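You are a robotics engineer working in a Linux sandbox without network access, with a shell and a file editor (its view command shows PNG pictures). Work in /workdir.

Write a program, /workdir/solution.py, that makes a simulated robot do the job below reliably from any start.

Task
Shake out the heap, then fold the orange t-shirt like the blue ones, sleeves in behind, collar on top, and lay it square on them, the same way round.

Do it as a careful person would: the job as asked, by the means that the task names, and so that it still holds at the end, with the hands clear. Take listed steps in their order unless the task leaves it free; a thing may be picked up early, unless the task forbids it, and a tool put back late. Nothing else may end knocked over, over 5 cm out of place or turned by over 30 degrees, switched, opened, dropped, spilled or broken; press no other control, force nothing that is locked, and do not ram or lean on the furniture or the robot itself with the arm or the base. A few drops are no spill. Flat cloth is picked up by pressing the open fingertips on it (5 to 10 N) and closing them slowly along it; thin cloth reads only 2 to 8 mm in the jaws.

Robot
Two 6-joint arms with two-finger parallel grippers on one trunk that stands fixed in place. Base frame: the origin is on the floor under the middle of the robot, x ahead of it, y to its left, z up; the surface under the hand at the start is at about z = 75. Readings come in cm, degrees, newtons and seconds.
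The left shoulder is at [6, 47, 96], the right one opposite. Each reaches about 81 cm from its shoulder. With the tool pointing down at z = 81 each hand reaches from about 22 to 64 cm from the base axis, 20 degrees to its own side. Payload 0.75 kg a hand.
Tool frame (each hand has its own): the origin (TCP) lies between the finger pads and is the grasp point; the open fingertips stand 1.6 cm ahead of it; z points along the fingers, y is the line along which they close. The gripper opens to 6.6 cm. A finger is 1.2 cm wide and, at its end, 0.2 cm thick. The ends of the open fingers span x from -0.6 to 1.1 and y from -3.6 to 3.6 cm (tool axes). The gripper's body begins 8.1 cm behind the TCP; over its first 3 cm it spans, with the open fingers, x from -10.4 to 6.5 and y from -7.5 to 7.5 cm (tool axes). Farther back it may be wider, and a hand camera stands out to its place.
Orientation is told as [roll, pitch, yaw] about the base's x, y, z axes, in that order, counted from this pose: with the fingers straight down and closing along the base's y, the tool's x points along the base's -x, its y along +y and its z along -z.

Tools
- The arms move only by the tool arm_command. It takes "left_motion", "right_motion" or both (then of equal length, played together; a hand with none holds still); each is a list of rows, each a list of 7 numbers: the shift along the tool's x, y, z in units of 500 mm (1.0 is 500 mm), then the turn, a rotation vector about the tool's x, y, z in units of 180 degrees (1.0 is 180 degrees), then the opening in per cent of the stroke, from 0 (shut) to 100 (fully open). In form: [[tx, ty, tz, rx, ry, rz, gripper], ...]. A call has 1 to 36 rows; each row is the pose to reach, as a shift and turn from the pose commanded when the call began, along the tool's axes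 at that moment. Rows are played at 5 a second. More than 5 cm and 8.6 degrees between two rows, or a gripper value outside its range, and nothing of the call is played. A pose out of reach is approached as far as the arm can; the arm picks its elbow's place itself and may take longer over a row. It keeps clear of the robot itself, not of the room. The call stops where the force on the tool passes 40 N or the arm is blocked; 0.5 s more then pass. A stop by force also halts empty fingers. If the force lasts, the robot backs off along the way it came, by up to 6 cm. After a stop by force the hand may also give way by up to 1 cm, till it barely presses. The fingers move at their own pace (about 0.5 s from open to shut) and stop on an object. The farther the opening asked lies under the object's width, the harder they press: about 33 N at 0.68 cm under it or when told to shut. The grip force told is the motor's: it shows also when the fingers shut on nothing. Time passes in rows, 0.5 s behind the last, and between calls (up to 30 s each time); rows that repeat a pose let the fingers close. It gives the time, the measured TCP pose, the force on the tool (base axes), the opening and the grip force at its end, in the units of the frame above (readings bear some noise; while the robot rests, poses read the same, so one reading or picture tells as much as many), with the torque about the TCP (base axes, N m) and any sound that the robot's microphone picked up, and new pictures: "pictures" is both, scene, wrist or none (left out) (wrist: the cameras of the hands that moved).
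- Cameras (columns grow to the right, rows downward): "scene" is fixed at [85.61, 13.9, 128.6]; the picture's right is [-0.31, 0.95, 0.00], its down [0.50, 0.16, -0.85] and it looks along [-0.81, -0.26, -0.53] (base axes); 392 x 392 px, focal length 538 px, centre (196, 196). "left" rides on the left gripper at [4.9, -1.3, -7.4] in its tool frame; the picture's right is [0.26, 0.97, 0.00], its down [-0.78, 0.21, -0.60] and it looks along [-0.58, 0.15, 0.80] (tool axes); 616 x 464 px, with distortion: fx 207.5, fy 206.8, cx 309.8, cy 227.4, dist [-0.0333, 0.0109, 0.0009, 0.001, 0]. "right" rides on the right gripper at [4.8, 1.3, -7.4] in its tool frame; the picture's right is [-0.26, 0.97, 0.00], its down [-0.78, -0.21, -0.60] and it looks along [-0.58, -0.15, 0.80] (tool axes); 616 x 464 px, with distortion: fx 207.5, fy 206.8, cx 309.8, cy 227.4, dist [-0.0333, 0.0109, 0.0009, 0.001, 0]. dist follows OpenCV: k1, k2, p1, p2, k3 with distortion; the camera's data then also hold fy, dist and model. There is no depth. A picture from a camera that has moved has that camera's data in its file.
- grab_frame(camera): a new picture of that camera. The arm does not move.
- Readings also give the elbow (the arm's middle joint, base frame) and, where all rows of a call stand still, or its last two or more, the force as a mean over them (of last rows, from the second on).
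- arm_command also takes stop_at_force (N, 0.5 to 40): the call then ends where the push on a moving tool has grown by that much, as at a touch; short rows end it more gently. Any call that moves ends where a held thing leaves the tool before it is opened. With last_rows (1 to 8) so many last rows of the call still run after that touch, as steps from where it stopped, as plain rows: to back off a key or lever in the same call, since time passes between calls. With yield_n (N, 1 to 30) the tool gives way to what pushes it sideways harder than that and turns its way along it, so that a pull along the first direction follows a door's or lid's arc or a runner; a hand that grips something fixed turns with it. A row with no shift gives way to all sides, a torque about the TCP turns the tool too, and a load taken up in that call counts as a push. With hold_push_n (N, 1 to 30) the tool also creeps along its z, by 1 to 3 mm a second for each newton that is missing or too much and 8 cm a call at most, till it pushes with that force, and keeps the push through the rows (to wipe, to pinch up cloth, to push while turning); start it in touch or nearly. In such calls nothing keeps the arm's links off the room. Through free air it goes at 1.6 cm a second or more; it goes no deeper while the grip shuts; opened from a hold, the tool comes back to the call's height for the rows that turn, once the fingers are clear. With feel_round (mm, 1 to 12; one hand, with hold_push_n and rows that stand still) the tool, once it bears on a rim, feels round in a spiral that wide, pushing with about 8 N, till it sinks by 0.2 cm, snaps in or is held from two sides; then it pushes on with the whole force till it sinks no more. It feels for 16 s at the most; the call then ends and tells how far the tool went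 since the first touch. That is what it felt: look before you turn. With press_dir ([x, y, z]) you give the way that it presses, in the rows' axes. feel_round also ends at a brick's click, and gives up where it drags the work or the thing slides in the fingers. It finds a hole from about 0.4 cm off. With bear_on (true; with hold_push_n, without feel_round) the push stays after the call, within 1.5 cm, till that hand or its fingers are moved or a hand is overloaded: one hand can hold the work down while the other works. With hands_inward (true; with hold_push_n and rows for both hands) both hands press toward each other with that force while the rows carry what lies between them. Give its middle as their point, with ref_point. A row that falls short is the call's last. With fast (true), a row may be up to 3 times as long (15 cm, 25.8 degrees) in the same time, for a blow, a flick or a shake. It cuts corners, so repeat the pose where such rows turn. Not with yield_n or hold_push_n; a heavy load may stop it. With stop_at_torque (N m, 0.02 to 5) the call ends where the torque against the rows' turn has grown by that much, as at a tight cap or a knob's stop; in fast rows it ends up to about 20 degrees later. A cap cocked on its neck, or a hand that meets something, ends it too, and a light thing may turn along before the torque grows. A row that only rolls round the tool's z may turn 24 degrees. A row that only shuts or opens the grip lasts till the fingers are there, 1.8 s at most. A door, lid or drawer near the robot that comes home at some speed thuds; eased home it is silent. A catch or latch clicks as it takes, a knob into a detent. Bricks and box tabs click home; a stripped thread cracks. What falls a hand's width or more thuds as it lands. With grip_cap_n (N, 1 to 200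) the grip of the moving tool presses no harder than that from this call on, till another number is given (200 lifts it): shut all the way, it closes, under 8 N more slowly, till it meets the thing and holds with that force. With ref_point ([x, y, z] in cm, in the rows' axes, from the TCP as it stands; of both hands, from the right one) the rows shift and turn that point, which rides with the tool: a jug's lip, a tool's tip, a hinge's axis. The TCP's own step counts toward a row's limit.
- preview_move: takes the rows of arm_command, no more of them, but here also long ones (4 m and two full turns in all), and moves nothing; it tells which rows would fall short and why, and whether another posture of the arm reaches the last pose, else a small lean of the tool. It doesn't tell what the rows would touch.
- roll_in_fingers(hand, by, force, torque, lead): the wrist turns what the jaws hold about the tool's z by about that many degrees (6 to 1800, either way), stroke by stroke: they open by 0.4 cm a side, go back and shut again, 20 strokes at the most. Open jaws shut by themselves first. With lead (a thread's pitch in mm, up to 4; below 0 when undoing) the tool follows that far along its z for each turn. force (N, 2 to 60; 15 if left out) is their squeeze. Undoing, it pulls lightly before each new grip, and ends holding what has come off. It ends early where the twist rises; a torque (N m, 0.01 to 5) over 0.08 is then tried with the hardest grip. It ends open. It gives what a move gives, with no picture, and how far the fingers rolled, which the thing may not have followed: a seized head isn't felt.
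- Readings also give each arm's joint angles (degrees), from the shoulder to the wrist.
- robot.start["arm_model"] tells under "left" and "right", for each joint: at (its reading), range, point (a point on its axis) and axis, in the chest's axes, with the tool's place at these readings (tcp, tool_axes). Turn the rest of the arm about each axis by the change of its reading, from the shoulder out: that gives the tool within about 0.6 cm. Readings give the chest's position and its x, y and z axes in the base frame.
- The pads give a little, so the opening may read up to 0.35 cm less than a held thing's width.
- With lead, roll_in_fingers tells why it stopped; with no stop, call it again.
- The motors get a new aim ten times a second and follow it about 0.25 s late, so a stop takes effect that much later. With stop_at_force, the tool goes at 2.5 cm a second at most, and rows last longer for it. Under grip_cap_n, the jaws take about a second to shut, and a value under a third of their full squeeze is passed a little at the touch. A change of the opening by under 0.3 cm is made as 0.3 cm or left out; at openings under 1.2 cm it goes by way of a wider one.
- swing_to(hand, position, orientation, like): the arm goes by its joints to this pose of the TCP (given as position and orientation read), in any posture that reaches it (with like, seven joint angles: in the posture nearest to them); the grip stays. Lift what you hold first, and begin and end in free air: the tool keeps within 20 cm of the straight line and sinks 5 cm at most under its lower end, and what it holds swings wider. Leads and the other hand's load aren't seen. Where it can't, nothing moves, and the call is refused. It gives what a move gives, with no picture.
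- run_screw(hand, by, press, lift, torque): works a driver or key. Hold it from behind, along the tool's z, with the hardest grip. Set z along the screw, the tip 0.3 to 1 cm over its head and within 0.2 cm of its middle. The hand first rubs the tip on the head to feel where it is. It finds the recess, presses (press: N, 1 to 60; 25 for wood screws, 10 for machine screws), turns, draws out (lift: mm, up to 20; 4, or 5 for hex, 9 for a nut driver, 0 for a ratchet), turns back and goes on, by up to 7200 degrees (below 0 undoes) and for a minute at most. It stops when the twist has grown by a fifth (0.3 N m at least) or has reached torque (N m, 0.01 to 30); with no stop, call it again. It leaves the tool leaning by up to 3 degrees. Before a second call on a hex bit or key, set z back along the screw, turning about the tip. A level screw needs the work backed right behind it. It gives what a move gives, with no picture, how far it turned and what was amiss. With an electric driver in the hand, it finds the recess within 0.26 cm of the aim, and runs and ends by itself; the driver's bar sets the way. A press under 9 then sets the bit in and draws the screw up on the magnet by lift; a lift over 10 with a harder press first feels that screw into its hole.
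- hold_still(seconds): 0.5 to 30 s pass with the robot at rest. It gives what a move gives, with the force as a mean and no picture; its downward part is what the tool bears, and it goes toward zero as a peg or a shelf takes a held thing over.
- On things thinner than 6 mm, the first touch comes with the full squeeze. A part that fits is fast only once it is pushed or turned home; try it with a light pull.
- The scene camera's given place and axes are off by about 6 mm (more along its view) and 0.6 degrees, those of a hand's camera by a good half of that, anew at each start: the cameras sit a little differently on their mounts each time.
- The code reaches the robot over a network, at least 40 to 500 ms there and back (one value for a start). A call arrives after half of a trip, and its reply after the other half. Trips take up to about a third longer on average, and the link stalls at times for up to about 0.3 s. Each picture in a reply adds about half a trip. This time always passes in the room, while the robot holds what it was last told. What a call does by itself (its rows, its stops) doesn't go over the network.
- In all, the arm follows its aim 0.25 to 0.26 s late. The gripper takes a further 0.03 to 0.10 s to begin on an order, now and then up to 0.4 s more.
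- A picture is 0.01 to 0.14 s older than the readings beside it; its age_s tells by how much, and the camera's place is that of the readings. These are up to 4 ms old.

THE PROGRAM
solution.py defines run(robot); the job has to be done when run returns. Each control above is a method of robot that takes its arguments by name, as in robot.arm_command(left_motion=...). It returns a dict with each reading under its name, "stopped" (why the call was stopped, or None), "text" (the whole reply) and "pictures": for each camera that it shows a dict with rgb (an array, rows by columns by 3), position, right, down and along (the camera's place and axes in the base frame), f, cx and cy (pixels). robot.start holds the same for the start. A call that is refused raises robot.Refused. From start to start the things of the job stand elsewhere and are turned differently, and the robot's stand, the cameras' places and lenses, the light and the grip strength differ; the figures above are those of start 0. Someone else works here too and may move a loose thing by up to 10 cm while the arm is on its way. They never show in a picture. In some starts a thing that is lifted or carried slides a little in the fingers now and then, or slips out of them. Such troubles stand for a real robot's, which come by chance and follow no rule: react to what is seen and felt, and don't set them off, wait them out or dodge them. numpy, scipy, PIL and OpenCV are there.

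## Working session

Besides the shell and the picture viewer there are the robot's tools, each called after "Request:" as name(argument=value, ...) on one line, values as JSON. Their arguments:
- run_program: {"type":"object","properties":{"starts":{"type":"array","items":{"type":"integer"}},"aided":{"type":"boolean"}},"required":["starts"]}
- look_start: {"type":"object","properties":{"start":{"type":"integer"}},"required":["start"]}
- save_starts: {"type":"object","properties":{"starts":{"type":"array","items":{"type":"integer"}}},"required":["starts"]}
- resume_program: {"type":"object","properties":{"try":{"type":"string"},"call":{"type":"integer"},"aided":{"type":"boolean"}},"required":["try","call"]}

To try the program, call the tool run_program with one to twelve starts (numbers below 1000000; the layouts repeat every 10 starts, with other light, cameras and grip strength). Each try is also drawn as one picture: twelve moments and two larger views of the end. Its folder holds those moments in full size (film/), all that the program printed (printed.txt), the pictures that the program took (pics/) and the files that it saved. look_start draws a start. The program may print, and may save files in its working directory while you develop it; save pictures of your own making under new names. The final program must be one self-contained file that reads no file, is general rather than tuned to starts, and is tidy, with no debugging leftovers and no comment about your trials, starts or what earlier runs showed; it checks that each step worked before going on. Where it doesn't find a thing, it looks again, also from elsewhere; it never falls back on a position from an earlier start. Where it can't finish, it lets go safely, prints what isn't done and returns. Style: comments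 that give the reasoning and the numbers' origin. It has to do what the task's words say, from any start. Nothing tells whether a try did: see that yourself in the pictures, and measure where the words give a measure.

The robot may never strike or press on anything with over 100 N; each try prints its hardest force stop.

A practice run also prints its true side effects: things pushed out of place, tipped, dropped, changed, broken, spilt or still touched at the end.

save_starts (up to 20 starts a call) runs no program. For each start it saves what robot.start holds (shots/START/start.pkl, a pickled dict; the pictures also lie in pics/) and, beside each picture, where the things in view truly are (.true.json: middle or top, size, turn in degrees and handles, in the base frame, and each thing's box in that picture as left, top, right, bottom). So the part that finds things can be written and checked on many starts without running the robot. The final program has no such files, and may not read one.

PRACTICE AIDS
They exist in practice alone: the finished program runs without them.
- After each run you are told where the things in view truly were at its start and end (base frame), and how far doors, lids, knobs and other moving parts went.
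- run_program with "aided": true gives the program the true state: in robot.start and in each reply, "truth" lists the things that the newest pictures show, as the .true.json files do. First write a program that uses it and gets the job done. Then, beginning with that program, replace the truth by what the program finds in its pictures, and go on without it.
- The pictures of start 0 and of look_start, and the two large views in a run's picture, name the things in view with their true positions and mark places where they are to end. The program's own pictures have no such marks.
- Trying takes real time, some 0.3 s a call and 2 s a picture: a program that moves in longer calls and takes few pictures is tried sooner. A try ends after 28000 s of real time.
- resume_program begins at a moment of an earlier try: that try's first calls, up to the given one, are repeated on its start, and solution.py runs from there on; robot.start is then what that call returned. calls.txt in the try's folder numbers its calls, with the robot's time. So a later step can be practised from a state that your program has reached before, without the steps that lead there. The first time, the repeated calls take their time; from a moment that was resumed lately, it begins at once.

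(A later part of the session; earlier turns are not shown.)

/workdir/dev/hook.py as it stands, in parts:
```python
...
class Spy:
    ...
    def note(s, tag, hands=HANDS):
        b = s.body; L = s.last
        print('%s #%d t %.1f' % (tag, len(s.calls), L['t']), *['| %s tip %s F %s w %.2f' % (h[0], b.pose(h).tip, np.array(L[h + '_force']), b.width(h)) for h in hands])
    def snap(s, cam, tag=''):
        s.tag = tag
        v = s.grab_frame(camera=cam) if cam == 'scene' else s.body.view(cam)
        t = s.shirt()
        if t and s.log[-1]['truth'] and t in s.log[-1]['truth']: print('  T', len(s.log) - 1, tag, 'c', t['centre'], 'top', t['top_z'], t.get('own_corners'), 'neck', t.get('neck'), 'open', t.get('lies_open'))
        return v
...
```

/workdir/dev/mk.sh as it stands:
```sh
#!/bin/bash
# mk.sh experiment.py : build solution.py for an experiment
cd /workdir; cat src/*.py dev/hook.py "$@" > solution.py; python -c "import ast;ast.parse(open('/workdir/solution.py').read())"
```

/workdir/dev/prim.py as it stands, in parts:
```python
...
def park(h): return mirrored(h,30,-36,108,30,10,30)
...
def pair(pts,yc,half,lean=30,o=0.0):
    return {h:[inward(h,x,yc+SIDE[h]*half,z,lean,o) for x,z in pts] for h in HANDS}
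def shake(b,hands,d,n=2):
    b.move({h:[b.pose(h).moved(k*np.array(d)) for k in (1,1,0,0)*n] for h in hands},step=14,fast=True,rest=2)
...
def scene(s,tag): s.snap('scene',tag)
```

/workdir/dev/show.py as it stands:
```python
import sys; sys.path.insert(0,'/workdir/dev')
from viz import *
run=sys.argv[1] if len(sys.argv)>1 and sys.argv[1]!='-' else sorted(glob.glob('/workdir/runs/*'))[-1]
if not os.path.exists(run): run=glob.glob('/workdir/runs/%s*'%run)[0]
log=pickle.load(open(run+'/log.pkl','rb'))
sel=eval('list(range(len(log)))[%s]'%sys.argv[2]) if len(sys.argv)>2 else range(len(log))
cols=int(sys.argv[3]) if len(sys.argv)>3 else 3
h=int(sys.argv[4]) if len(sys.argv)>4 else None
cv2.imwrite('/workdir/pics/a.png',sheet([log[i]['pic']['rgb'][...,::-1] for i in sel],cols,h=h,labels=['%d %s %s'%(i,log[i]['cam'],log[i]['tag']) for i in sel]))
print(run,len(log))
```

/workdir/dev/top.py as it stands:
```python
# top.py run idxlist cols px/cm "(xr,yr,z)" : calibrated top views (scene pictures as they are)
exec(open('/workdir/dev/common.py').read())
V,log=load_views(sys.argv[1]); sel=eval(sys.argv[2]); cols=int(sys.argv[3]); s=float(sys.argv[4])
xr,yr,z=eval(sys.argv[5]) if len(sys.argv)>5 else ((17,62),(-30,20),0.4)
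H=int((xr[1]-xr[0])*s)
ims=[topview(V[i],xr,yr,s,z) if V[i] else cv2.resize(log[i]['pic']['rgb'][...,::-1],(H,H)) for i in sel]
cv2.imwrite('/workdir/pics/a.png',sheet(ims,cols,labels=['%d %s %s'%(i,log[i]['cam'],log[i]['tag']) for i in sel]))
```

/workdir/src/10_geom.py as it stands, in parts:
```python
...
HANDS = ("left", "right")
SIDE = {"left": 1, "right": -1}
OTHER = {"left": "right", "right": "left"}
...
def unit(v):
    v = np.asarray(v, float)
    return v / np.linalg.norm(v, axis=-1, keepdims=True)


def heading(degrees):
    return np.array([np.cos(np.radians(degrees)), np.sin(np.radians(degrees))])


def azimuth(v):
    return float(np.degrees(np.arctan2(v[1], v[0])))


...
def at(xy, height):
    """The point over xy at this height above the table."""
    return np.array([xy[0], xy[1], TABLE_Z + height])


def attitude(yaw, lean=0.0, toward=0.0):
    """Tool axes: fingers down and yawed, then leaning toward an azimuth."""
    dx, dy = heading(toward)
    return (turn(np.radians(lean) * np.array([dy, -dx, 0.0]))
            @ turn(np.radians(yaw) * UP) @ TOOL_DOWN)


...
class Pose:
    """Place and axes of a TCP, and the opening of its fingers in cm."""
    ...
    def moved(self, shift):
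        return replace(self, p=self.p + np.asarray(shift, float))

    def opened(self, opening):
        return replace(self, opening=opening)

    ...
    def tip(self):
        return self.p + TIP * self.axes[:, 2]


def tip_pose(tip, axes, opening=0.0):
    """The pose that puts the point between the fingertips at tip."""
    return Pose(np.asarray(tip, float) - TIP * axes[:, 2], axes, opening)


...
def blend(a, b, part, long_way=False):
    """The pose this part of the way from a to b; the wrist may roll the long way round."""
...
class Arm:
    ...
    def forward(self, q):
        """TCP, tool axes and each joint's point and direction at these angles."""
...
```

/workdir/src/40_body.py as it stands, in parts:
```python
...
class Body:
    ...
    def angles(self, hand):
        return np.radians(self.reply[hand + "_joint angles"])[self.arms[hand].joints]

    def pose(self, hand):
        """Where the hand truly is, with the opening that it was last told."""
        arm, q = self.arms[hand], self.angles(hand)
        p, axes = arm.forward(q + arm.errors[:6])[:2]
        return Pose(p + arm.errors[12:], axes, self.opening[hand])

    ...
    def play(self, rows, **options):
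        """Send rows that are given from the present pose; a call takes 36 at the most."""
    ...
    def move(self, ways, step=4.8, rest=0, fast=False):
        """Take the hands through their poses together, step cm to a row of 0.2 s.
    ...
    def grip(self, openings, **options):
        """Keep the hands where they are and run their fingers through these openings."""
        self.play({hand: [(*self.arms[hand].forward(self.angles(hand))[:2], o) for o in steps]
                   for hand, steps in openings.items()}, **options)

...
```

View /workdir/pics/a.png

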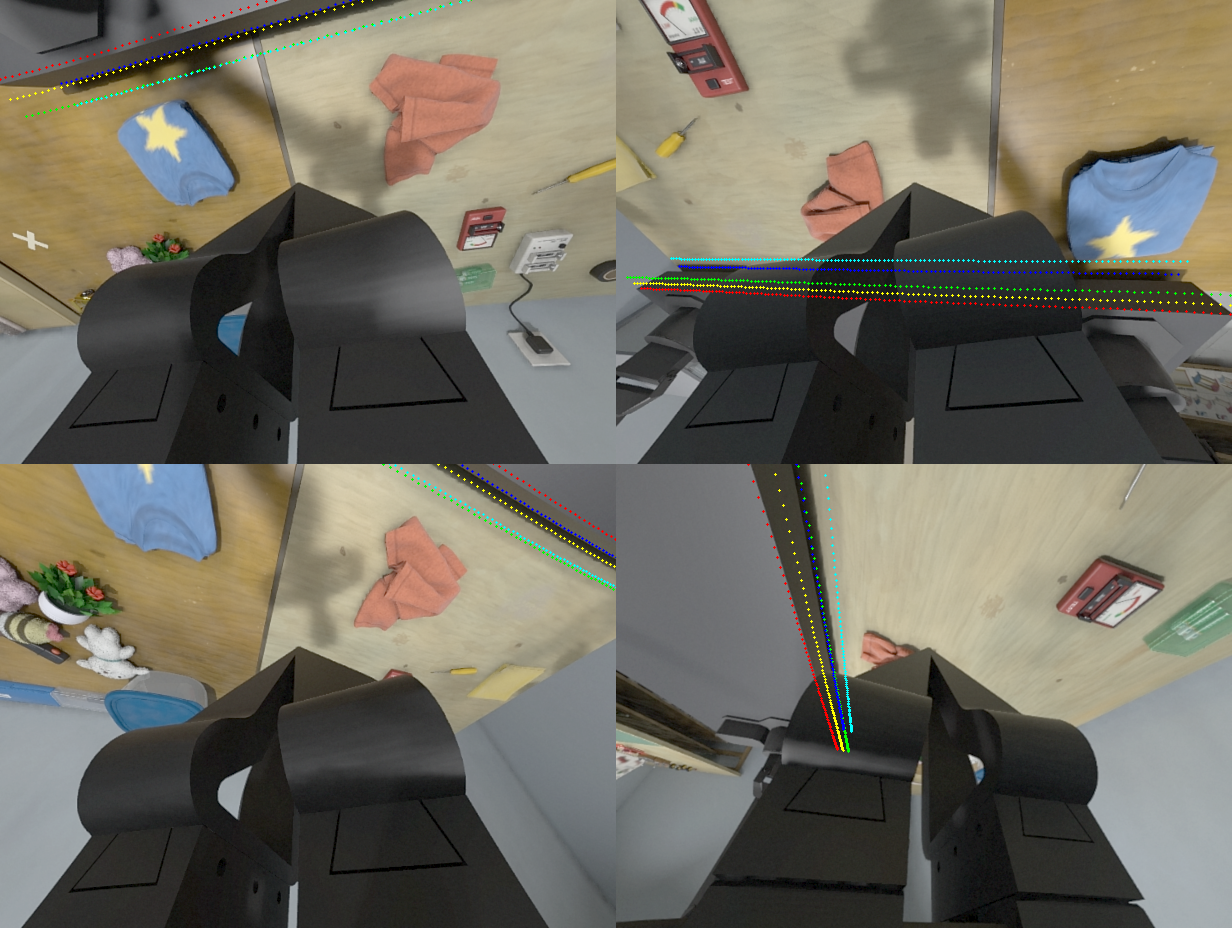

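```bash
cd /workdir; cat >> dev/prim.py <<'EOF'
def pinch2(s,b,P,o=3.5,push=5,hover=5,steps=(0.5,0),snap=False):
    """P: hand -> pose with the tip on the table"""
    P={h:p.opened(o) for h,p in P.items()}
    b.move({h:[p.moved((0,0,hover+4)),p.moved((0,0,hover))] for h,p in P.items()})
    b.move({h:[p.moved((0,0,1.2))] for h,p in P.items()},step=2.5)
    b.grip({h:[o]*4 for h in P},hold_push_n=push); s.note('pushed',P)
    b.grip({h:[o*k for k in steps] for h in P},hold_push_n=push); s.note('shut',P)
    if snap:
        for h in P: s.snap(h,'shut')
    return {h:p.opened(0.0) for h,p in P.items()}
def facing(xyl,xyr,lean=30):
    a=azimuth(np.array(xyl)-xyr)
    return {'left':tip_pose(at(xyl,0),attitude(a+180,lean,a+180)),'right':tip_pose(at(xyr,0),attitude(a,lean,a))}
def survey(s,b,tag,yc=-8,x=40):
    out=[]
    for h in HANDS:
        a=-90*SIDE[h]
    b.move({h:[Pose(np.array([x,yc+SIDE[h]*13,106.]),attitude(-90*SIDE[h],35,-90*SIDE[h]))] for h in HANDS},rest=1)
    return [s.snap(h,tag) for h in HANDS]
EOF
cat > dev/x3.py <<'EOF'
CAL='/workdir/runs/010_start3/cal.pkl'
def experiment(s,b):
    L=np.array([41.3,8.2]); R=np.array([28.9,-3.6])
    g=pinch2(s,b,facing(L,R),snap=True)
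    half=np.linalg.norm(L-R)/2; yc=-9
    b.move({h:[p.moved((0,0,10))] for h,p in g.items()}); s.note('lifted')
    b.move(pair([(36,38)],yc,half,45),rest=2); scene(s,'hang')
    shake(b,HANDS,(0,0,-8)); scene(s,'shaken'); s.note('shaken')
    b.move(pair([(21,36),(22,29),(36,14),(50,2.5)],yc,half,30),step=4,rest=1); scene(s,'laid'); s.note('laid')
    b.grip({h:[4.0] for h in HANDS})
    b.move({h:[b.pose(h).moved((2,SIDE[h]*1,8))] for h in HANDS})
    survey(s,b,'flat',yc,36); scene(s,'flat')
EOF
dev/mk.sh dev/prim.py dev/x3.py; python dev/fake.py 3 | cut -c1-200 | grep -v '^  T'
```

```text
pushed #3 t 6.3 | l tip [41.3  8.2 76.2] F [0 0 0] w 3.50 | r tip [28.9 -3.6 76.2] F [0 0 0] w 3.50
shut #4 t 7.2 | l tip [41.3  8.2 76.2] F [0 0 0] w 0.30 | r tip [28.9 -3.6 76.2] F [0 0 0] w 0.30
lifted #7 t 8.1 | l tip [41.3  8.2 85. ] F [0 0 0] w 0.30 | r tip [28.91 -3.6  85.01] F [0 0 0] w 0.30
shaken #11 t 12.9 | l tip [ 36.    -0.44 113.  ] F [0 0 0] w 0.30 | r tip [ 36.   -17.57 112.97] F [0 0 0] w 0.30
laid #13 t 17.0 | l tip [49.99 -0.43 77.5 ] F [0 0 0] w 0.30 | r tip [ 50.   -17.56  77.5 ] F [0 0 0] w 0.30
real 1 s, robot 20.5 s, 19 calls, 8 pictures
```

Request:
resume_program(try="runs/010_start3", call=59, aided=true)

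```text
start 3: the program ran to its end; ended at 130 s after 19 calls; force stops 0; side effects: none; picture: runs/011_start3/film.png
truly, at the start (base frame, cm): orange t-shirt middle [33.4, -1.8, 77.1], its own corners (two of the hem, then the upper outer ends) [[28.3, -10.4, 75.2], [33.1, -8.3, 77.1], [43.6, -8.6, 75.3], [28.6, 6.9, 75.1]], the middle of its top edge [42.4, -3.7, 75.8], 27% lying open; folded blue t-shirt middle [32.2, -45.6, 78.0], turned -82.0 degrees; test button middle [55.0, 12.0, 77.0], slid to -0.0 (shut 0.0, open 0.3); folded blue t-shirt middle [32.2, -46.1, 76.0], turned -85.0 degrees; battery tester middle [59.0, 12.0, 76.5], turned -90.0 degrees; screwdriver middle [49.2, 26.3, 75.8], turned -70.0 degrees; artificial plant middle [53.3, -61.6, 78.1], turned -129.0 degrees; charger switch middle [65.0, 29.4, 77.9], slid to 0.0 (shut 0.0, open 1.4); tub lid middle [80.8, -49.4, 85.4], turned -90.0 degrees; rechargeable battery middle [72.9, 13.4, 75.9], turned -84.0 degrees; battery charger middle [68.0, 27.0, 76.9], turned -90.0 degrees; green box lid middle [74.7, 13.0, 77.8], turned to -0.0 degrees (shut 0.0, open 115.0)
truly, at the end (base frame, cm): orange t-shirt middle [41.0, -9.1, 75.6], its own corners (two of the hem, then the upper outer ends) [[25.6, -22.2, 75.2], [23.8, 0.7, 75.2], [48.0, 9.5, 75.5], [42.2, -19.4, 77.2]], the middle of its top edge [50.9, -8.3, 77.0], 82% lying open; test button middle [55.0, 12.0, 77.0], slid to -0.0 (shut 0.0, open 0.3); folded blue t-shirt middle [32.2, -45.6, 78.0], turned -82.0 degrees; battery tester middle [59.0, 12.0, 76.5], turned -90.0 degrees; folded blue t-shirt middle [32.2, -46.1, 76.0], turned -85.0 degrees; screwdriver middle [49.2, 26.3, 75.8], turned -70.0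 degrees
truly, parts that move: test button slides from 0 (shut) to 3 (open) mm: -0 at the start, -0 to -0 on the way, -0 at the end; charger switch slides from 0 (shut) to 14 (open) mm: 0 at the start, 0 to 0 on the way, 0 at the end; green box lid turns from 0 (shut) to 115 (open) degrees: -0 at the start, -0 to -0 on the way, -0 at the end
pushed #3 t 106.8 | l tip [41.39  7.72 75.71] F [-0.1  0.5  1.9] w 3.47 | r tip [28.92 -3.25 75.63] F [-2.7 -6.4  9.4] w 3.39
shut #4 t 113.4 | l tip [41.43  7.33 75.52] F [1.8 0.2 9. ] w 0.35 | r tip [29.11 -3.05 75.61] F [-2.2 -5.2  7.3] w 0.47
  T 0 shut c [40.0, -4.9, 75.8] top 77.7 [[46.0, -19.1, 75.2], [40.2, -9.7, 75.7], [50.3, 12.4, 76.3], [22.7, -12.6, 75.4]] neck [33.1, 4.9, 75.2] open 0.65
  T 1 shut c [40.0, -4.9, 75.8] top 77.7 [[46.0, -19.1, 75.2], [40.2, -9.7, 75.7], [50.3, 12.4, 76.3], [22.7, -12.6, 75.4]] neck [33.1, 4.9, 75.2] open 0.65
lifted #7 t 115.1 | l tip [40.36  8.25 82.68] F [ 0.1  0.9 -2.9] w 0.35 | r tip [28.45 -4.16 83.3 ] F [-0.4 -0.2 -4.3] w 0.47
  T 2 hang c [36.5, -9.3, 102.0] top 114.9 [[37.7, -19.7, 84.0], [37.4, 0.4, 85.1], [35.1, 7.7, 107.1], [32.0, -20.7, 104.7]] neck [33.2, -9.2, 112.8] open 0.17
  T 3 shaken c [36.6, -8.3, 102.3] top 116.0 [[38.8, -16.7, 83.4], [36.7, 2.0, 86.4], [34.9, 7.8, 108.2], [31.8, -21.4, 104.0]] neck [33.3, -9.0, 113.1] open 0.18
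shaken #11 t 120.8 | l tip [ 35.81  -0.14 114.2 ] F [-5.5  4.6 -4.9] w 0.31 | r tip [ 35.81 -18.1  112.82] F [-0.4  0.8 -2.7] w 0.47
  T 4 laid c [40.6, -9.2, 75.9] top 79.3 [[25.6, -22.2, 75.2], [23.8, 0.7, 75.2], [45.1, 7.8, 76.3], [41.9, -19.7, 77.2]] neck [47.6, -9.0, 75.8] open 0.74
laid #13 t 125.3 | l tip [49.66 -0.63 77.53] F [-8.6  7.   1.9] w 0.31 | r tip [ 50.49 -17.26  78.46] F [-7.2 -3.9  1.5] w 0.47
  T 5 flat c [41.0, -9.1, 75.6] top 78.7 [[25.6, -22.2, 75.2], [23.8, 0.7, 75.2], [48.0, 9.5, 75.5], [42.2, -19.4, 77.2]] neck [50.9, -8.3, 77.0] open 0.82
  T 6 flat c [41.0, -9.1, 75.6] top 78.7 [[25.6, -22.2, 75.2], [23.8, 0.7, 75.2], [48.0, 9.5, 75.5], [42.2, -19.4, 77.2]] neck [50.9, -8.3, 77.0] open 0.82
  T 7 flat c [41.0, -9.1, 75.6] top 78.7 [[25.6, -22.2, 75.2], [23.8, 0.7, 75.2], [48.0, 9.5, 75.5], [42.2, -19.4, 77.2]] neck [50.9, -8.3, 77.0] open 0.82
real 104 s, robot 129.7 s, 19 calls, 8 pictures
```

```bash
cd /workdir; python dev/top.py 011 [2,3,4,5,6,7] 3 10 "((15,60),(-34,16),0.4)"
```

```text
(no output)
```

View /workdir/pics/a.png

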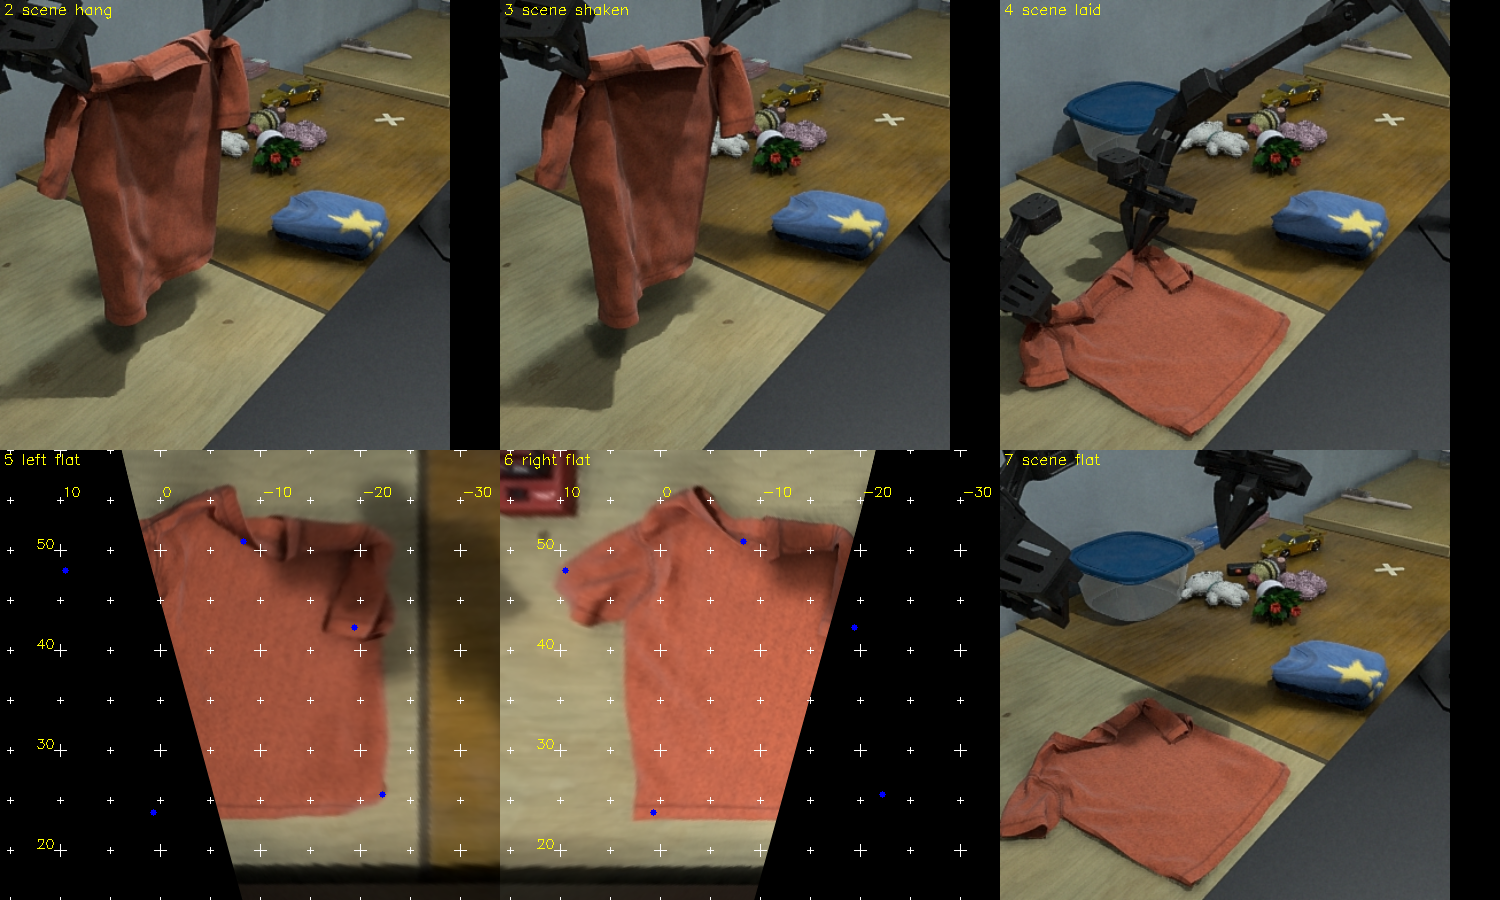

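```bash
cd /workdir; cat >> dev/prim.py <<'EOF'
def edge_pinch(s,b,specs,push=5,hover=4,n=5,keep=True):
    """specs: hand -> (edge xy, inward unit xy, axes, inner finger depth, opening, share of the closing done by the outer finger)"""
    P={};S={}
    for h,(xy,d,axes,depth,o,share) in specs.items():
        d=np.array(d,float); P[h]=tip_pose(at(np.array(xy)+d*(depth-o/2),0),axes,o); S[h]=np.r_[d*o*(share-0.5),0]
    b.move({h:[p.moved((0,0,hover+4)),p.moved((0,0,hover))] for h,p in P.items()})
    b.move({h:[p.moved((0,0,1.0))] for h,p in P.items()},step=2.5)
    b.grip({h:[P[h].opening]*4 for h in P},hold_push_n=push); s.note('pushed',P)
    rows={}
    for h in P:
        p,ax=b.arms[h].forward(b.angles(h))[:2]
        rows[h]=[(p+S[h]*k,ax,P[h].opening*(1-k)) for k in np.arange(1,n+1)/n]; rows[h]+=rows[h][-1:]
    b.play(rows,**(dict(hold_push_n=push) if keep else {})); s.note('shut',P)
    return {h:P[h].moved(S[h]).opened(0.0) for h in P}
EOF
cat > dev/x4.py <<'EOF'
CAL='/workdir/runs/010_start3/cal.pkl'
def experiment(s,b):
    for x,(dl,ol,sl),(dr,o_r,sr),keep in ((36,(2.0,3.0,1.0),(2.0,2.5,0.0),False),(29,(1.3,2.6,0.5),(2.0,3.2,0.5),True)):
        g=edge_pinch(s,b,{'left':((x,3.3),(0,-1),attitude(0,10,0),dl,ol,sl),'right':((x,-22.6),(0,1),attitude(0,0,0),dr,o_r,sr)},keep=keep)
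        for h in HANDS: s.snap(h,'shut')
        b.move({h:[p.moved((0,-SIDE[h]*1.5,6))] for h,p in g.items()},step=2); s.note('lifted')
        for h in HANDS: s.snap(h,'lifted')
        scene(s,'lifted')
        b.move({h:[p.moved((0,SIDE[h]*1.0,1.5))] for h,p in g.items()},step=2)
        b.grip({h:[3.0] for h in HANDS})
        b.move({h:[p.moved((0,SIDE[h]*2.0,8)).opened(3.0)] for h,p in g.items()})
        scene(s,'released')
EOF
dev/mk.sh dev/prim.py dev/x4.py; python dev/fake.py 3 | cut -c1-200 | grep -v '^  T' | tail -2; tail -1 runs/011_start3/calls.txt
```

```text
lifted #21 t 15.5 | l tip [29.   1.8 81. ] F [0 0 0] w 0.30 | r tip [ 29.  -20.7  81. ] F [0 0 0] w 0.30
real 0 s, robot 18.2 s, 28 calls, 12 pictures
78 130.2 s grab_frame
```

Request:
resume_program(try="runs/011_start3", call=78, aided=true)

```text
start 3: the program ran to its end; ended at 162 s after 28 calls; force stops 0; side effects: none; picture: runs/012_start3/film.png
truly, at the start (base frame, cm): orange t-shirt middle [33.4, -1.8, 77.1], its own corners (two of the hem, then the upper outer ends) [[28.3, -10.4, 75.2], [33.1, -8.3, 77.1], [43.6, -8.6, 75.3], [28.6, 6.9, 75.1]], the middle of its top edge [42.4, -3.7, 75.8], 27% lying open; folded blue t-shirt middle [32.2, -45.6, 78.0], turned -82.0 degrees; test button middle [55.0, 12.0, 77.0], slid to -0.0 (shut 0.0, open 0.3); folded blue t-shirt middle [32.2, -46.1, 76.0], turned -85.0 degrees; battery tester middle [59.0, 12.0, 76.5], turned -90.0 degrees; screwdriver middle [49.2, 26.3, 75.8], turned -70.0 degrees; artificial plant middle [53.3, -61.6, 78.1], turned -129.0 degrees; charger switch middle [65.0, 29.4, 77.9], slid to 0.0 (shut 0.0, open 1.4); tub lid middle [80.8, -49.4, 85.4], turned -90.0 degrees;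 rechargeable battery middle [72.9, 13.4, 75.9], turned -84.0 degrees; battery charger middle [68.0, 27.0, 76.9], turned -90.0 degrees; green box lid middle [74.7, 13.0, 77.8], turned to -0.0 degrees (shut 0.0, open 115.0)
truly, at the end (base frame, cm): orange t-shirt middle [39.9, -11.1, 75.6], its own corners (two of the hem, then the upper outer ends) [[25.2, -24.6, 75.2], [22.5, -1.7, 75.2], [47.8, 8.5, 75.6], [40.9, -21.7, 77.1]], the middle of its top edge [50.2, -10.4, 77.7], 81% lying open; folded blue t-shirt middle [32.2, -45.6, 78.0], turned -82.0 degrees; folded blue t-shirt middle [32.2, -46.1, 76.0], turned -85.0 degrees; battery tester middle [59.0, 12.0, 76.5], turned -90.0 degrees
truly, parts that move: test button slides from 0 (shut) to 3 (open) mm: -0 at the start, -0 to -0 on the way, -0 at the end; charger switch slides from 0 (shut) to 14 (open) mm: 0 at the start, 0 to 0 on the way, 0 at the end; green box lid turns from 0 (shut) to 115 (open) degrees: -0 at the start, -0 to -0 on the way, -0 at the end
.8] w 0.43
  T 0 shut c [41.0, -9.6, 75.5] top 78.7 [[25.6, -22.9, 75.2], [24.4, 0.8, 75.2], [48.9, 9.7, 75.5], [42.1, -20.4, 77.2]] neck [50.7, -9.0, 77.1] open 0.81
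  T 1 shut c [41.0, -9.6, 75.5] top 78.7 [[25.6, -22.9, 75.2], [24.4, 0.8, 75.2], [48.9, 9.7, 75.5], [42.1, -20.4, 77.2]] neck [50.7, -9.0, 77.1] open 0.81
lifted #7 t 139.8 | l tip [35.38  0.42 78.58] F [-0.2  0.3 -3.5] w 0.20 | r tip [ 35.24 -22.98  79.41] F [ 0.4 -0.9 -2.9] w 0.20
  T 2 lifted c [40.0, -10.8, 76.1] top 80.2 [[24.6, -24.1, 75.4], [24.0, -0.1, 75.2], [47.7, 8.6, 75.6], [41.0, -21.2, 78.5]] neck [50.2, -10.4, 77.8] open 0.79
  T 3 lifted c [40.0, -10.8, 76.1] top 80.2 [[24.6, -24.1, 75.4], [24.0, -0.1, 75.2], [47.6, 8.6, 75.6], [41.0, -21.2, 78.5]] neck [50.3, -10.4, 77.9] open 0.79
  T 4 lifted c [40.0, -10.8, 76.1] top 80.2 [[24.6, -24.1, 75.4], [24.0, -0.1, 75.2], [47.6, 8.6, 75.6], [41.0, -21.2, 78.5]] neck [50.2, -10.4, 77.8] open 0.79
  T 5 released c [40.2, -10.8, 75.6] top 78.5 [[25.4, -24.3, 75.5], [24.0, -0.5, 75.2], [47.8, 8.6, 75.5], [40.6, -21.5, 77.1]] neck [50.2, -10.4, 77.8] open 0.8
pushed #17 t 147.8 | l tip [28.98  3.55 75.06] F [-3.6  4.1  6.3] w 2.54 | r tip [ 29.25 -22.06  75.18] F [-1.3 -1.1 11.1] w 3.16
shut #18 t 155.5 | l tip [28.96  3.2  75.01] F [-3.7  4.8  7. ] w 0.00 | r tip [ 29.27 -21.98  75.18] F [-0.4 -0.9  8.1] w 0.51
  T 6 shut c [40.1, -11.0, 75.6] top 78.4 [[25.9, -24.0, 75.6], [22.8, -1.4, 75.2], [47.8, 8.6, 75.5], [40.7, -21.6, 77.1]] neck [50.2, -10.4, 77.8] open 0.79
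  T 7 shut c [40.1, -11.0, 75.6] top 78.4 [[25.9, -24.0, 75.6], [22.8, -1.4, 75.2], [47.8, 8.6, 75.5], [40.7, -21.6, 77.1]] neck [50.2, -10.4, 77.8] open 0.79
lifted #21 t 157.5 | l tip [29.08  2.9  79.1 ] F [ 0.5  0.4 -3.3] w 0.00 | r tip [ 28.27 -21.71  79.88] F [-0.7 -1.  -3. ] w 0.51
  T 8 lifted c [39.9, -11.1, 76.0] top 81.3 [[24.7, -23.5, 80.1], [22.6, -1.6, 75.2], [47.8, 8.5, 75.6], [40.8, -21.7, 77.2]] neck [50.2, -10.4, 77.7] open 0.79
  T 9 lifted c [39.9, -11.1, 76.0] top 81.3 [[24.7, -23.5, 80.1], [22.6, -1.6, 75.2], [47.8, 8.5, 75.6], [40.8, -21.7, 77.1]] neck [50.2, -10.4, 77.7] open 0.79
  T 10 lifted c [39.9, -11.1, 76.0] top 81.3 [[24.7, -23.5, 80.1], [22.6, -1.6, 75.2], [47.8, 8.5, 75.6], [40.8, -21.7, 77.2]] neck [50.2, -10.4, 77.7] open 0.79
  T 11 released c [39.9, -11.1, 75.6] top 78.4 [[25.2, -24.6, 75.2], [22.5, -1.7, 75.2], [47.8, 8.5, 75.6], [40.9, -21.7, 77.1]] neck [50.2, -10.4, 77.7] open 0.81
real 110 s, robot 161.4 s, 28 calls, 12 pictures
```

```bash
cd /workdir; head -4 runs/012_start3/printed.txt | cut -c1-200; python dev/show.py 012 '0:12' 4 290
```

```text
pushed #3 t 136.1 | l tip [36.18  2.74 75.18] F [-3.6  6.6  9. ] w 2.96 | r tip [ 36.09 -21.83  75.22] F [-1.  -2.4  8.9] w 2.50
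shut #4 t 137.9 | l tip [36.51  1.33 75.22] F [-4.   7.4  9.5] w 0.20 | r tip [ 36.   -22.13  75.22] F [3.4 5.7 7.8] w 0.43
  T 0 shut c [41.0, -9.6, 75.5] top 78.7 [[25.6, -22.9, 75.2], [24.4, 0.8, 75.2], [48.9, 9.7, 75.5], [42.1, -20.4, 77.2]] neck [50.7, -9.0, 77.1] open 0.81
  T 1 shut c [41.0, -9.6, 75.5] top 78.7 [[25.6, -22.9, 75.2], [24.4, 0.8, 75.2], [48.9, 9.7, 75.5], [42.1, -20.4, 77.2]] neck [50.7, -9.0, 77.1] open 0.81
/workdir/runs/012_start3 12
```

View /workdir/pics/a.png

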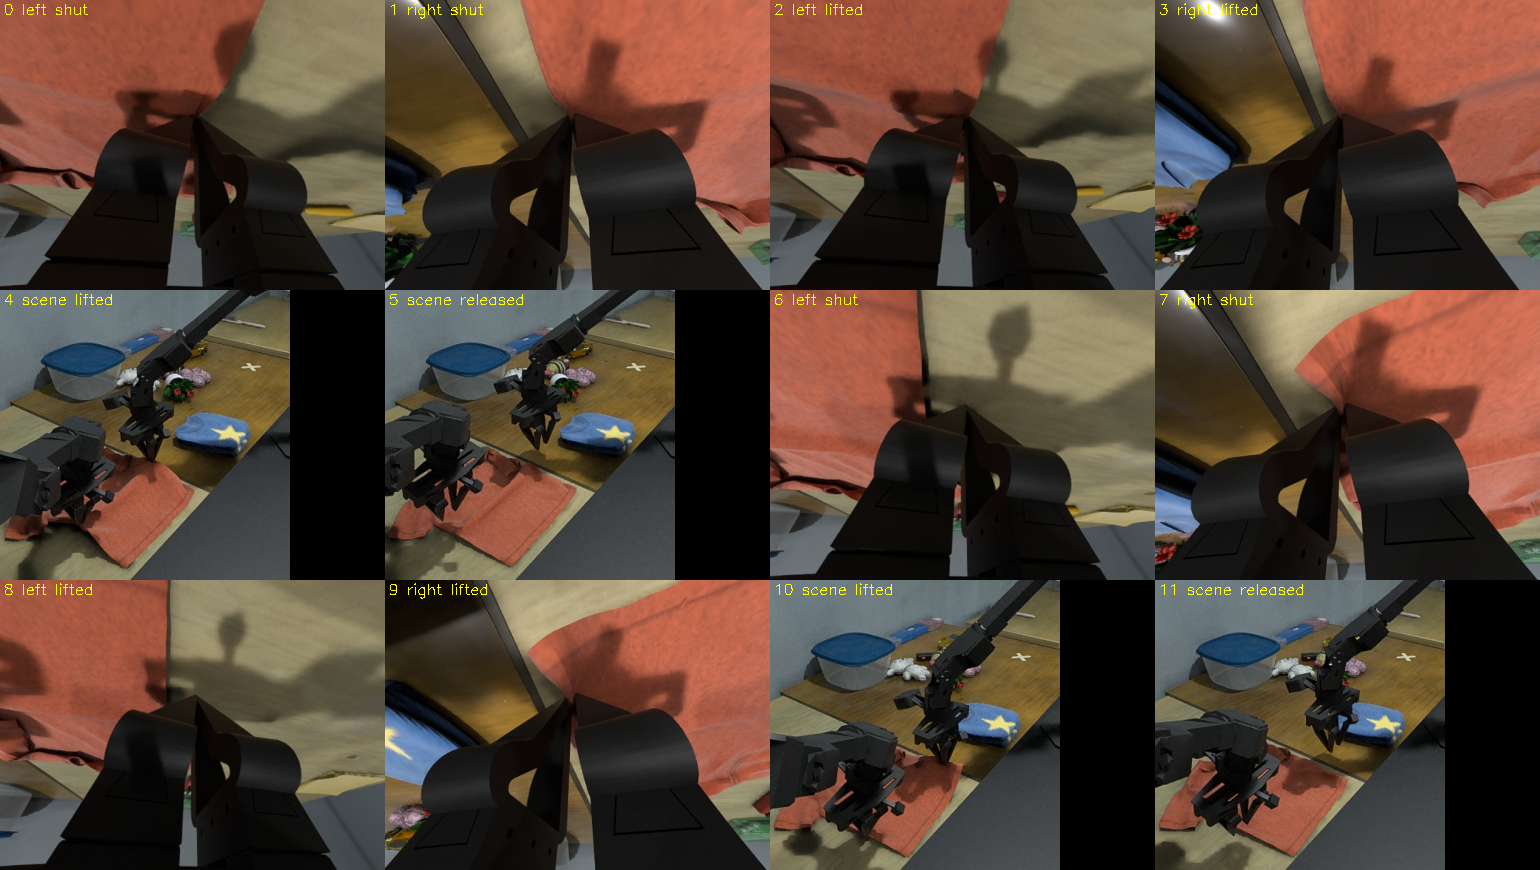

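```bash
cd /workdir; cat > dev/x3.py <<'EOF'
CAL='/workdir/runs/010_start3/cal.pkl'
def experiment(s,b):
    L=np.array([42.0,9.7]); R=np.array([27.3,-3.2]); F=facing(L,R); d=heading(azimuth(L-R)-90)
    g=edge_pinch(s,b,{'left':(L,d,F['left'].axes,2.2,3.2,0.7),'right':(R,d,F['right'].axes,2.0,3.2,0.7)},keep=False)
    for h in HANDS: s.snap(h,'shut')
    half=np.linalg.norm(L-R)/2; yc=-9
    b.move({h:[p.moved((0,0,10))] for h,p in g.items()}); s.note('lifted')
    b.move(pair([(36,38)],yc,half,45),rest=2); scene(s,'hang')
    shake(b,HANDS,(0,0,-8)); scene(s,'shaken'); s.note('shaken')
    b.move(pair([(21,36),(22,29),(36,14),(50,4),(53,2)],yc,half,30),step=4,rest=1); scene(s,'laid'); s.note('laid')
    b.grip({h:[4.0] for h in HANDS})
    b.move({h:[b.pose(h).moved((2,SIDE[h]*1,8))] for h in HANDS})
    survey(s,b,'flat',yc,36); scene(s,'flat')
EOF
dev/mk.sh dev/prim.py dev/x3.py; python dev/fake.py 3 | cut -c1-200 | grep -v '^  T' | tail -1
```

```text
real 1 s, robot 21.7 s, 19 calls, 8 pictures
```

Request:
resume_program(try="runs/010_start3", call=59, aided=true)

```text
start 3: the program ran to its end; ended at 126 s after 19 calls; force stops 0; side effects: none; picture: runs/013_start3/film.png
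truly, at the start (base frame, cm): orange t-shirt middle [33.4, -1.8, 77.1], its own corners (two of the hem, then the upper outer ends) [[28.3, -10.4, 75.2], [33.1, -8.3, 77.1], [43.6, -8.6, 75.3], [28.6, 6.9, 75.1]], the middle of its top edge [42.4, -3.7, 75.8], 27% lying open; folded blue t-shirt middle [32.2, -45.6, 78.0], turned -82.0 degrees; test button middle [55.0, 12.0, 77.0], slid to -0.0 (shut 0.0, open 0.3); folded blue t-shirt middle [32.2, -46.1, 76.0], turned -85.0 degrees; battery tester middle [59.0, 12.0, 76.5], turned -90.0 degrees; screwdriver middle [49.2, 26.3, 75.8], turned -70.0 degrees; artificial plant middle [53.3, -61.6, 78.1], turned -129.0 degrees; charger switch middle [65.0, 29.4, 77.9], slid to 0.0 (shut 0.0, open 1.4); tub lid middle [80.8, -49.4, 85.4], turned -90.0 degrees; rechargeable battery middle [72.9, 13.4, 75.9], turned -84.0 degrees; battery charger middle [68.0, 27.0, 76.9], turned -90.0 degrees; green box lid middle [74.7, 13.0, 77.8], turned to -0.0 degrees (shut 0.0, open 115.0)
truly, at the end (base frame, cm): orange t-shirt middle [43.2, -8.6, 75.5], its own corners (two of the hem, then the upper outer ends) [[24.8, -19.0, 75.3], [28.4, 1.2, 75.2], [50.9, 8.9, 76.3], [48.5, -28.3, 76.2]], the middle of its top edge [58.5, -9.8, 75.2], 91% lying open; test button middle [55.0, 12.0, 77.0], slid to -0.0 (shut 0.0, open 0.3); folded blue t-shirt middle [32.2, -45.6, 78.0], turned -82.0 degrees; battery tester middle [59.0, 12.0, 76.5], turned -90.0 degrees; folded blue t-shirt middle [32.2, -46.1, 76.0], turned -85.0 degrees; screwdriver middle [49.2, 26.3, 75.8], turned -70.0 degrees
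truly, parts that move: test button slides from 0 (shut) to 3 (open) mm: -0 at the start, -0 to -0 on the way, -0 at the end; charger switch slides from 0 (shut) to 14 (open) mm: 0 at the start, 0 to 0 on the way, 0 at the end; green box lid turns from 0 (shut) to 115 (open) degrees: -0 at the start, -0 to -0 on the way, -0 at the end
pushed #3 t 106.9 | l tip [42.44  8.8  75.62] F [-3.2  2.8  4.6] w 3.04 | r tip [27.59 -3.1  75.64] F [-2.6 -6.4  9.3] w 3.31
shut #4 t 108.8 | l tip [42.58  8.46 75.53] F [-7.4  5.7  7.1] w 0.27 | r tip [27.94 -2.98 75.61] F [-1.   0.7  5.3] w 0.20
  T 0 shut c [40.1, -4.8, 75.8] top 77.7 [[45.9, -19.0, 75.2], [40.1, -9.7, 75.7], [51.2, 12.4, 75.9], [22.4, -12.5, 75.5]] neck [33.1, 5.9, 75.8] open 0.66
  T 1 shut c [40.1, -4.8, 75.8] top 77.7 [[45.9, -19.0, 75.2], [40.1, -9.7, 75.7], [51.2, 12.4, 75.9], [22.4, -12.5, 75.5]] neck [33.1, 5.9, 75.8] open 0.66
lifted #7 t 110.4 | l tip [42.07  8.82 83.11] F [-0.6  0.1 -3.2] w 0.27 | r tip [27.95 -4.91 83.25] F [ 0.3 -0.7 -2.8] w 0.20
  T 2 hang c [36.6, -9.0, 100.9] top 115.7 [[37.5, -17.8, 82.3], [39.4, 0.7, 84.8], [34.7, 6.6, 104.7], [31.4, -24.1, 105.3]] neck [33.3, -9.5, 114.2] open 0.17
  T 3 shaken c [36.8, -8.6, 101.5] top 116.1 [[38.2, -16.6, 82.5], [39.0, 1.2, 85.7], [34.5, 6.4, 105.7], [32.8, -25.5, 105.4]] neck [33.6, -9.6, 114.8] open 0.17
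shaken #11 t 116.0 | l tip [ 35.6    1.07 113.72] F [-3.5  2.1 -4.7] w 0.23 | r tip [ 36.01 -19.36 113.49] F [-2.1  0.8 -3.2] w 0.20
  T 4 laid c [42.9, -8.5, 75.7] top 79.8 [[24.8, -19.0, 75.3], [28.4, 1.2, 75.2], [50.4, 8.6, 76.6], [46.5, -26.3, 77.5]] neck [50.2, -9.5, 78.4] open 0.8
laid #13 t 120.8 | l tip [53.09  0.41 77.58] F [-11.2   7.3   1.4] w 0.23 | r tip [ 53.08 -18.47  77.57] F [-7.7 -2.1  0.8] w 0.20
  T 5 flat c [43.2, -8.6, 75.5] top 77.7 [[24.8, -19.0, 75.3], [28.4, 1.2, 75.2], [50.9, 8.9, 76.3], [48.5, -28.3, 76.2]] neck [58.5, -9.8, 75.2] open 0.91
  T 6 flat c [43.2, -8.6, 75.5] top 77.7 [[24.8, -19.0, 75.3], [28.4, 1.2, 75.2], [50.9, 8.9, 76.3], [48.5, -28.3, 76.2]] neck [58.5, -9.8, 75.2] open 0.91
  T 7 flat c [43.2, -8.6, 75.5] top 77.7 [[24.8, -19.0, 75.3], [28.4, 1.2, 75.2], [50.9, 8.9, 76.3], [48.5, -28.3, 76.2]] neck [58.5, -9.8, 75.2] open 0.91
real 180 s, robot 125.4 s, 19 calls, 8 pictures
```

```bash
cd /workdir; rm pics/a.png; python dev/top.py 013 [2,3,4,5,6,7] 3 10 "((15,60),(-34,16),0.4)"
```

```text
(no output)
```

View /workdir/pics/a.png

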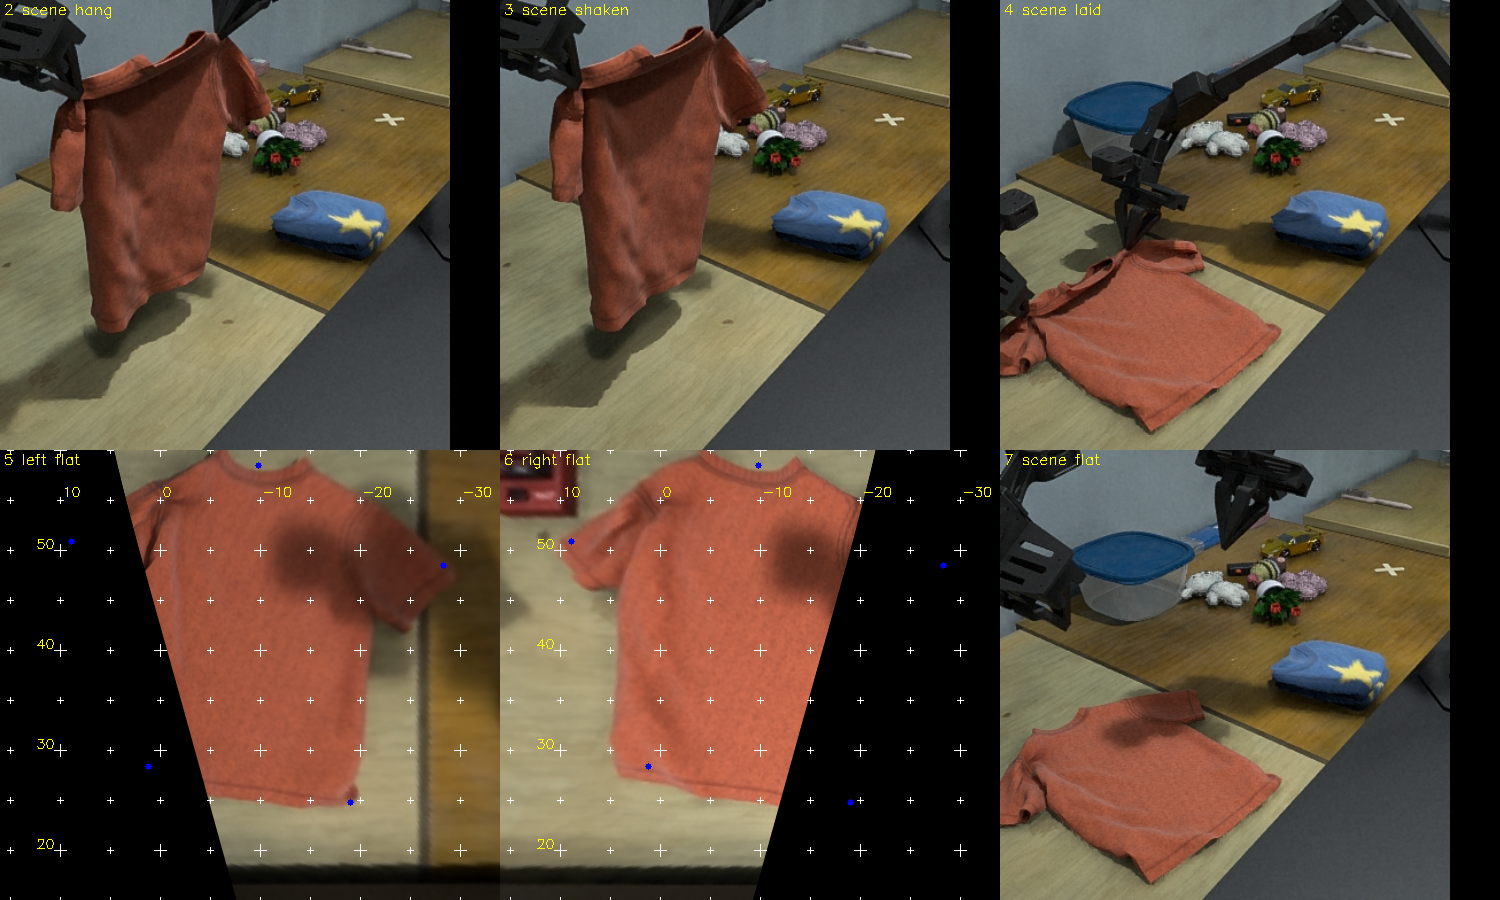

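```bash
cd /workdir; cat >> dev/prim.py <<'EOF'
def mirror_pt(p,o,n):
    p=np.array(p,float); n=unit(n); return p-2*((p-o)@n)*n
def arc(g,end,apex,low,axes=None,n=6):
    a=g.tip[:2]; out=[]
    for k in np.arange(1,n+1)/n:
        t=(1-np.cos(np.pi*k))/2*0.5+0.5*k
        out.append(tip_pose(at(a+t*(np.array(end)-a),low*k+(apex-low/2)*np.sin(np.pi*k)),blend(g,Pose(g.p,g.axes if axes is None else axes),k).axes))
    return out
def let_go(s,b,hands,o=2.0,away={},up=7):
    b.grip({h:[o] for h in hands})
    b.move({h:[b.pose(h).moved(np.r_[away.get(h,(0,0)),1.5]),b.pose(h).moved(np.r_[away.get(h,(0,0)),up])] for h in hands},step=3)
EOF
cat > dev/x5.py <<'EOF'
CAL='/workdir/runs/010_start3/cal.pkl'
def experiment(s,b):
    o=np.array([44,-8.7]); U=heading(-4); V=heading(86); w=7.7
    for h,c in (('right',(48.3,-29.4)),('left',(49.7,10.0))):
        d=-SIDE[h]*V
        b.move({OTHER[h]:[park(OTHER[h])]})
        g=edge_pinch(s,b,{h:(c,d,attitude(-4,5,-4),2.6,3.4,0.7)},keep=False)[h]
        end=mirror_pt(c,o+SIDE[h]*w*V,V)-d*1.5
        b.move({h:[g.moved((0,0,2.5))]})
        b.move({h:arc(g,end,9,2.0)},step=3,rest=1); s.note('folded'); scene(s,'held')
        let_go(s,b,[h],2.0,{h:d*1.5})
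        survey(s,b,'sleeve',-9,40); scene(s,'sleeve')
EOF
dev/mk.sh dev/prim.py dev/x5.py; python dev/fake.py 3 | cut -c1-200 | grep -v '^  T' | tail -1
```

```text
real 1 s, robot 33.0 s, 28 calls, 8 pictures
```

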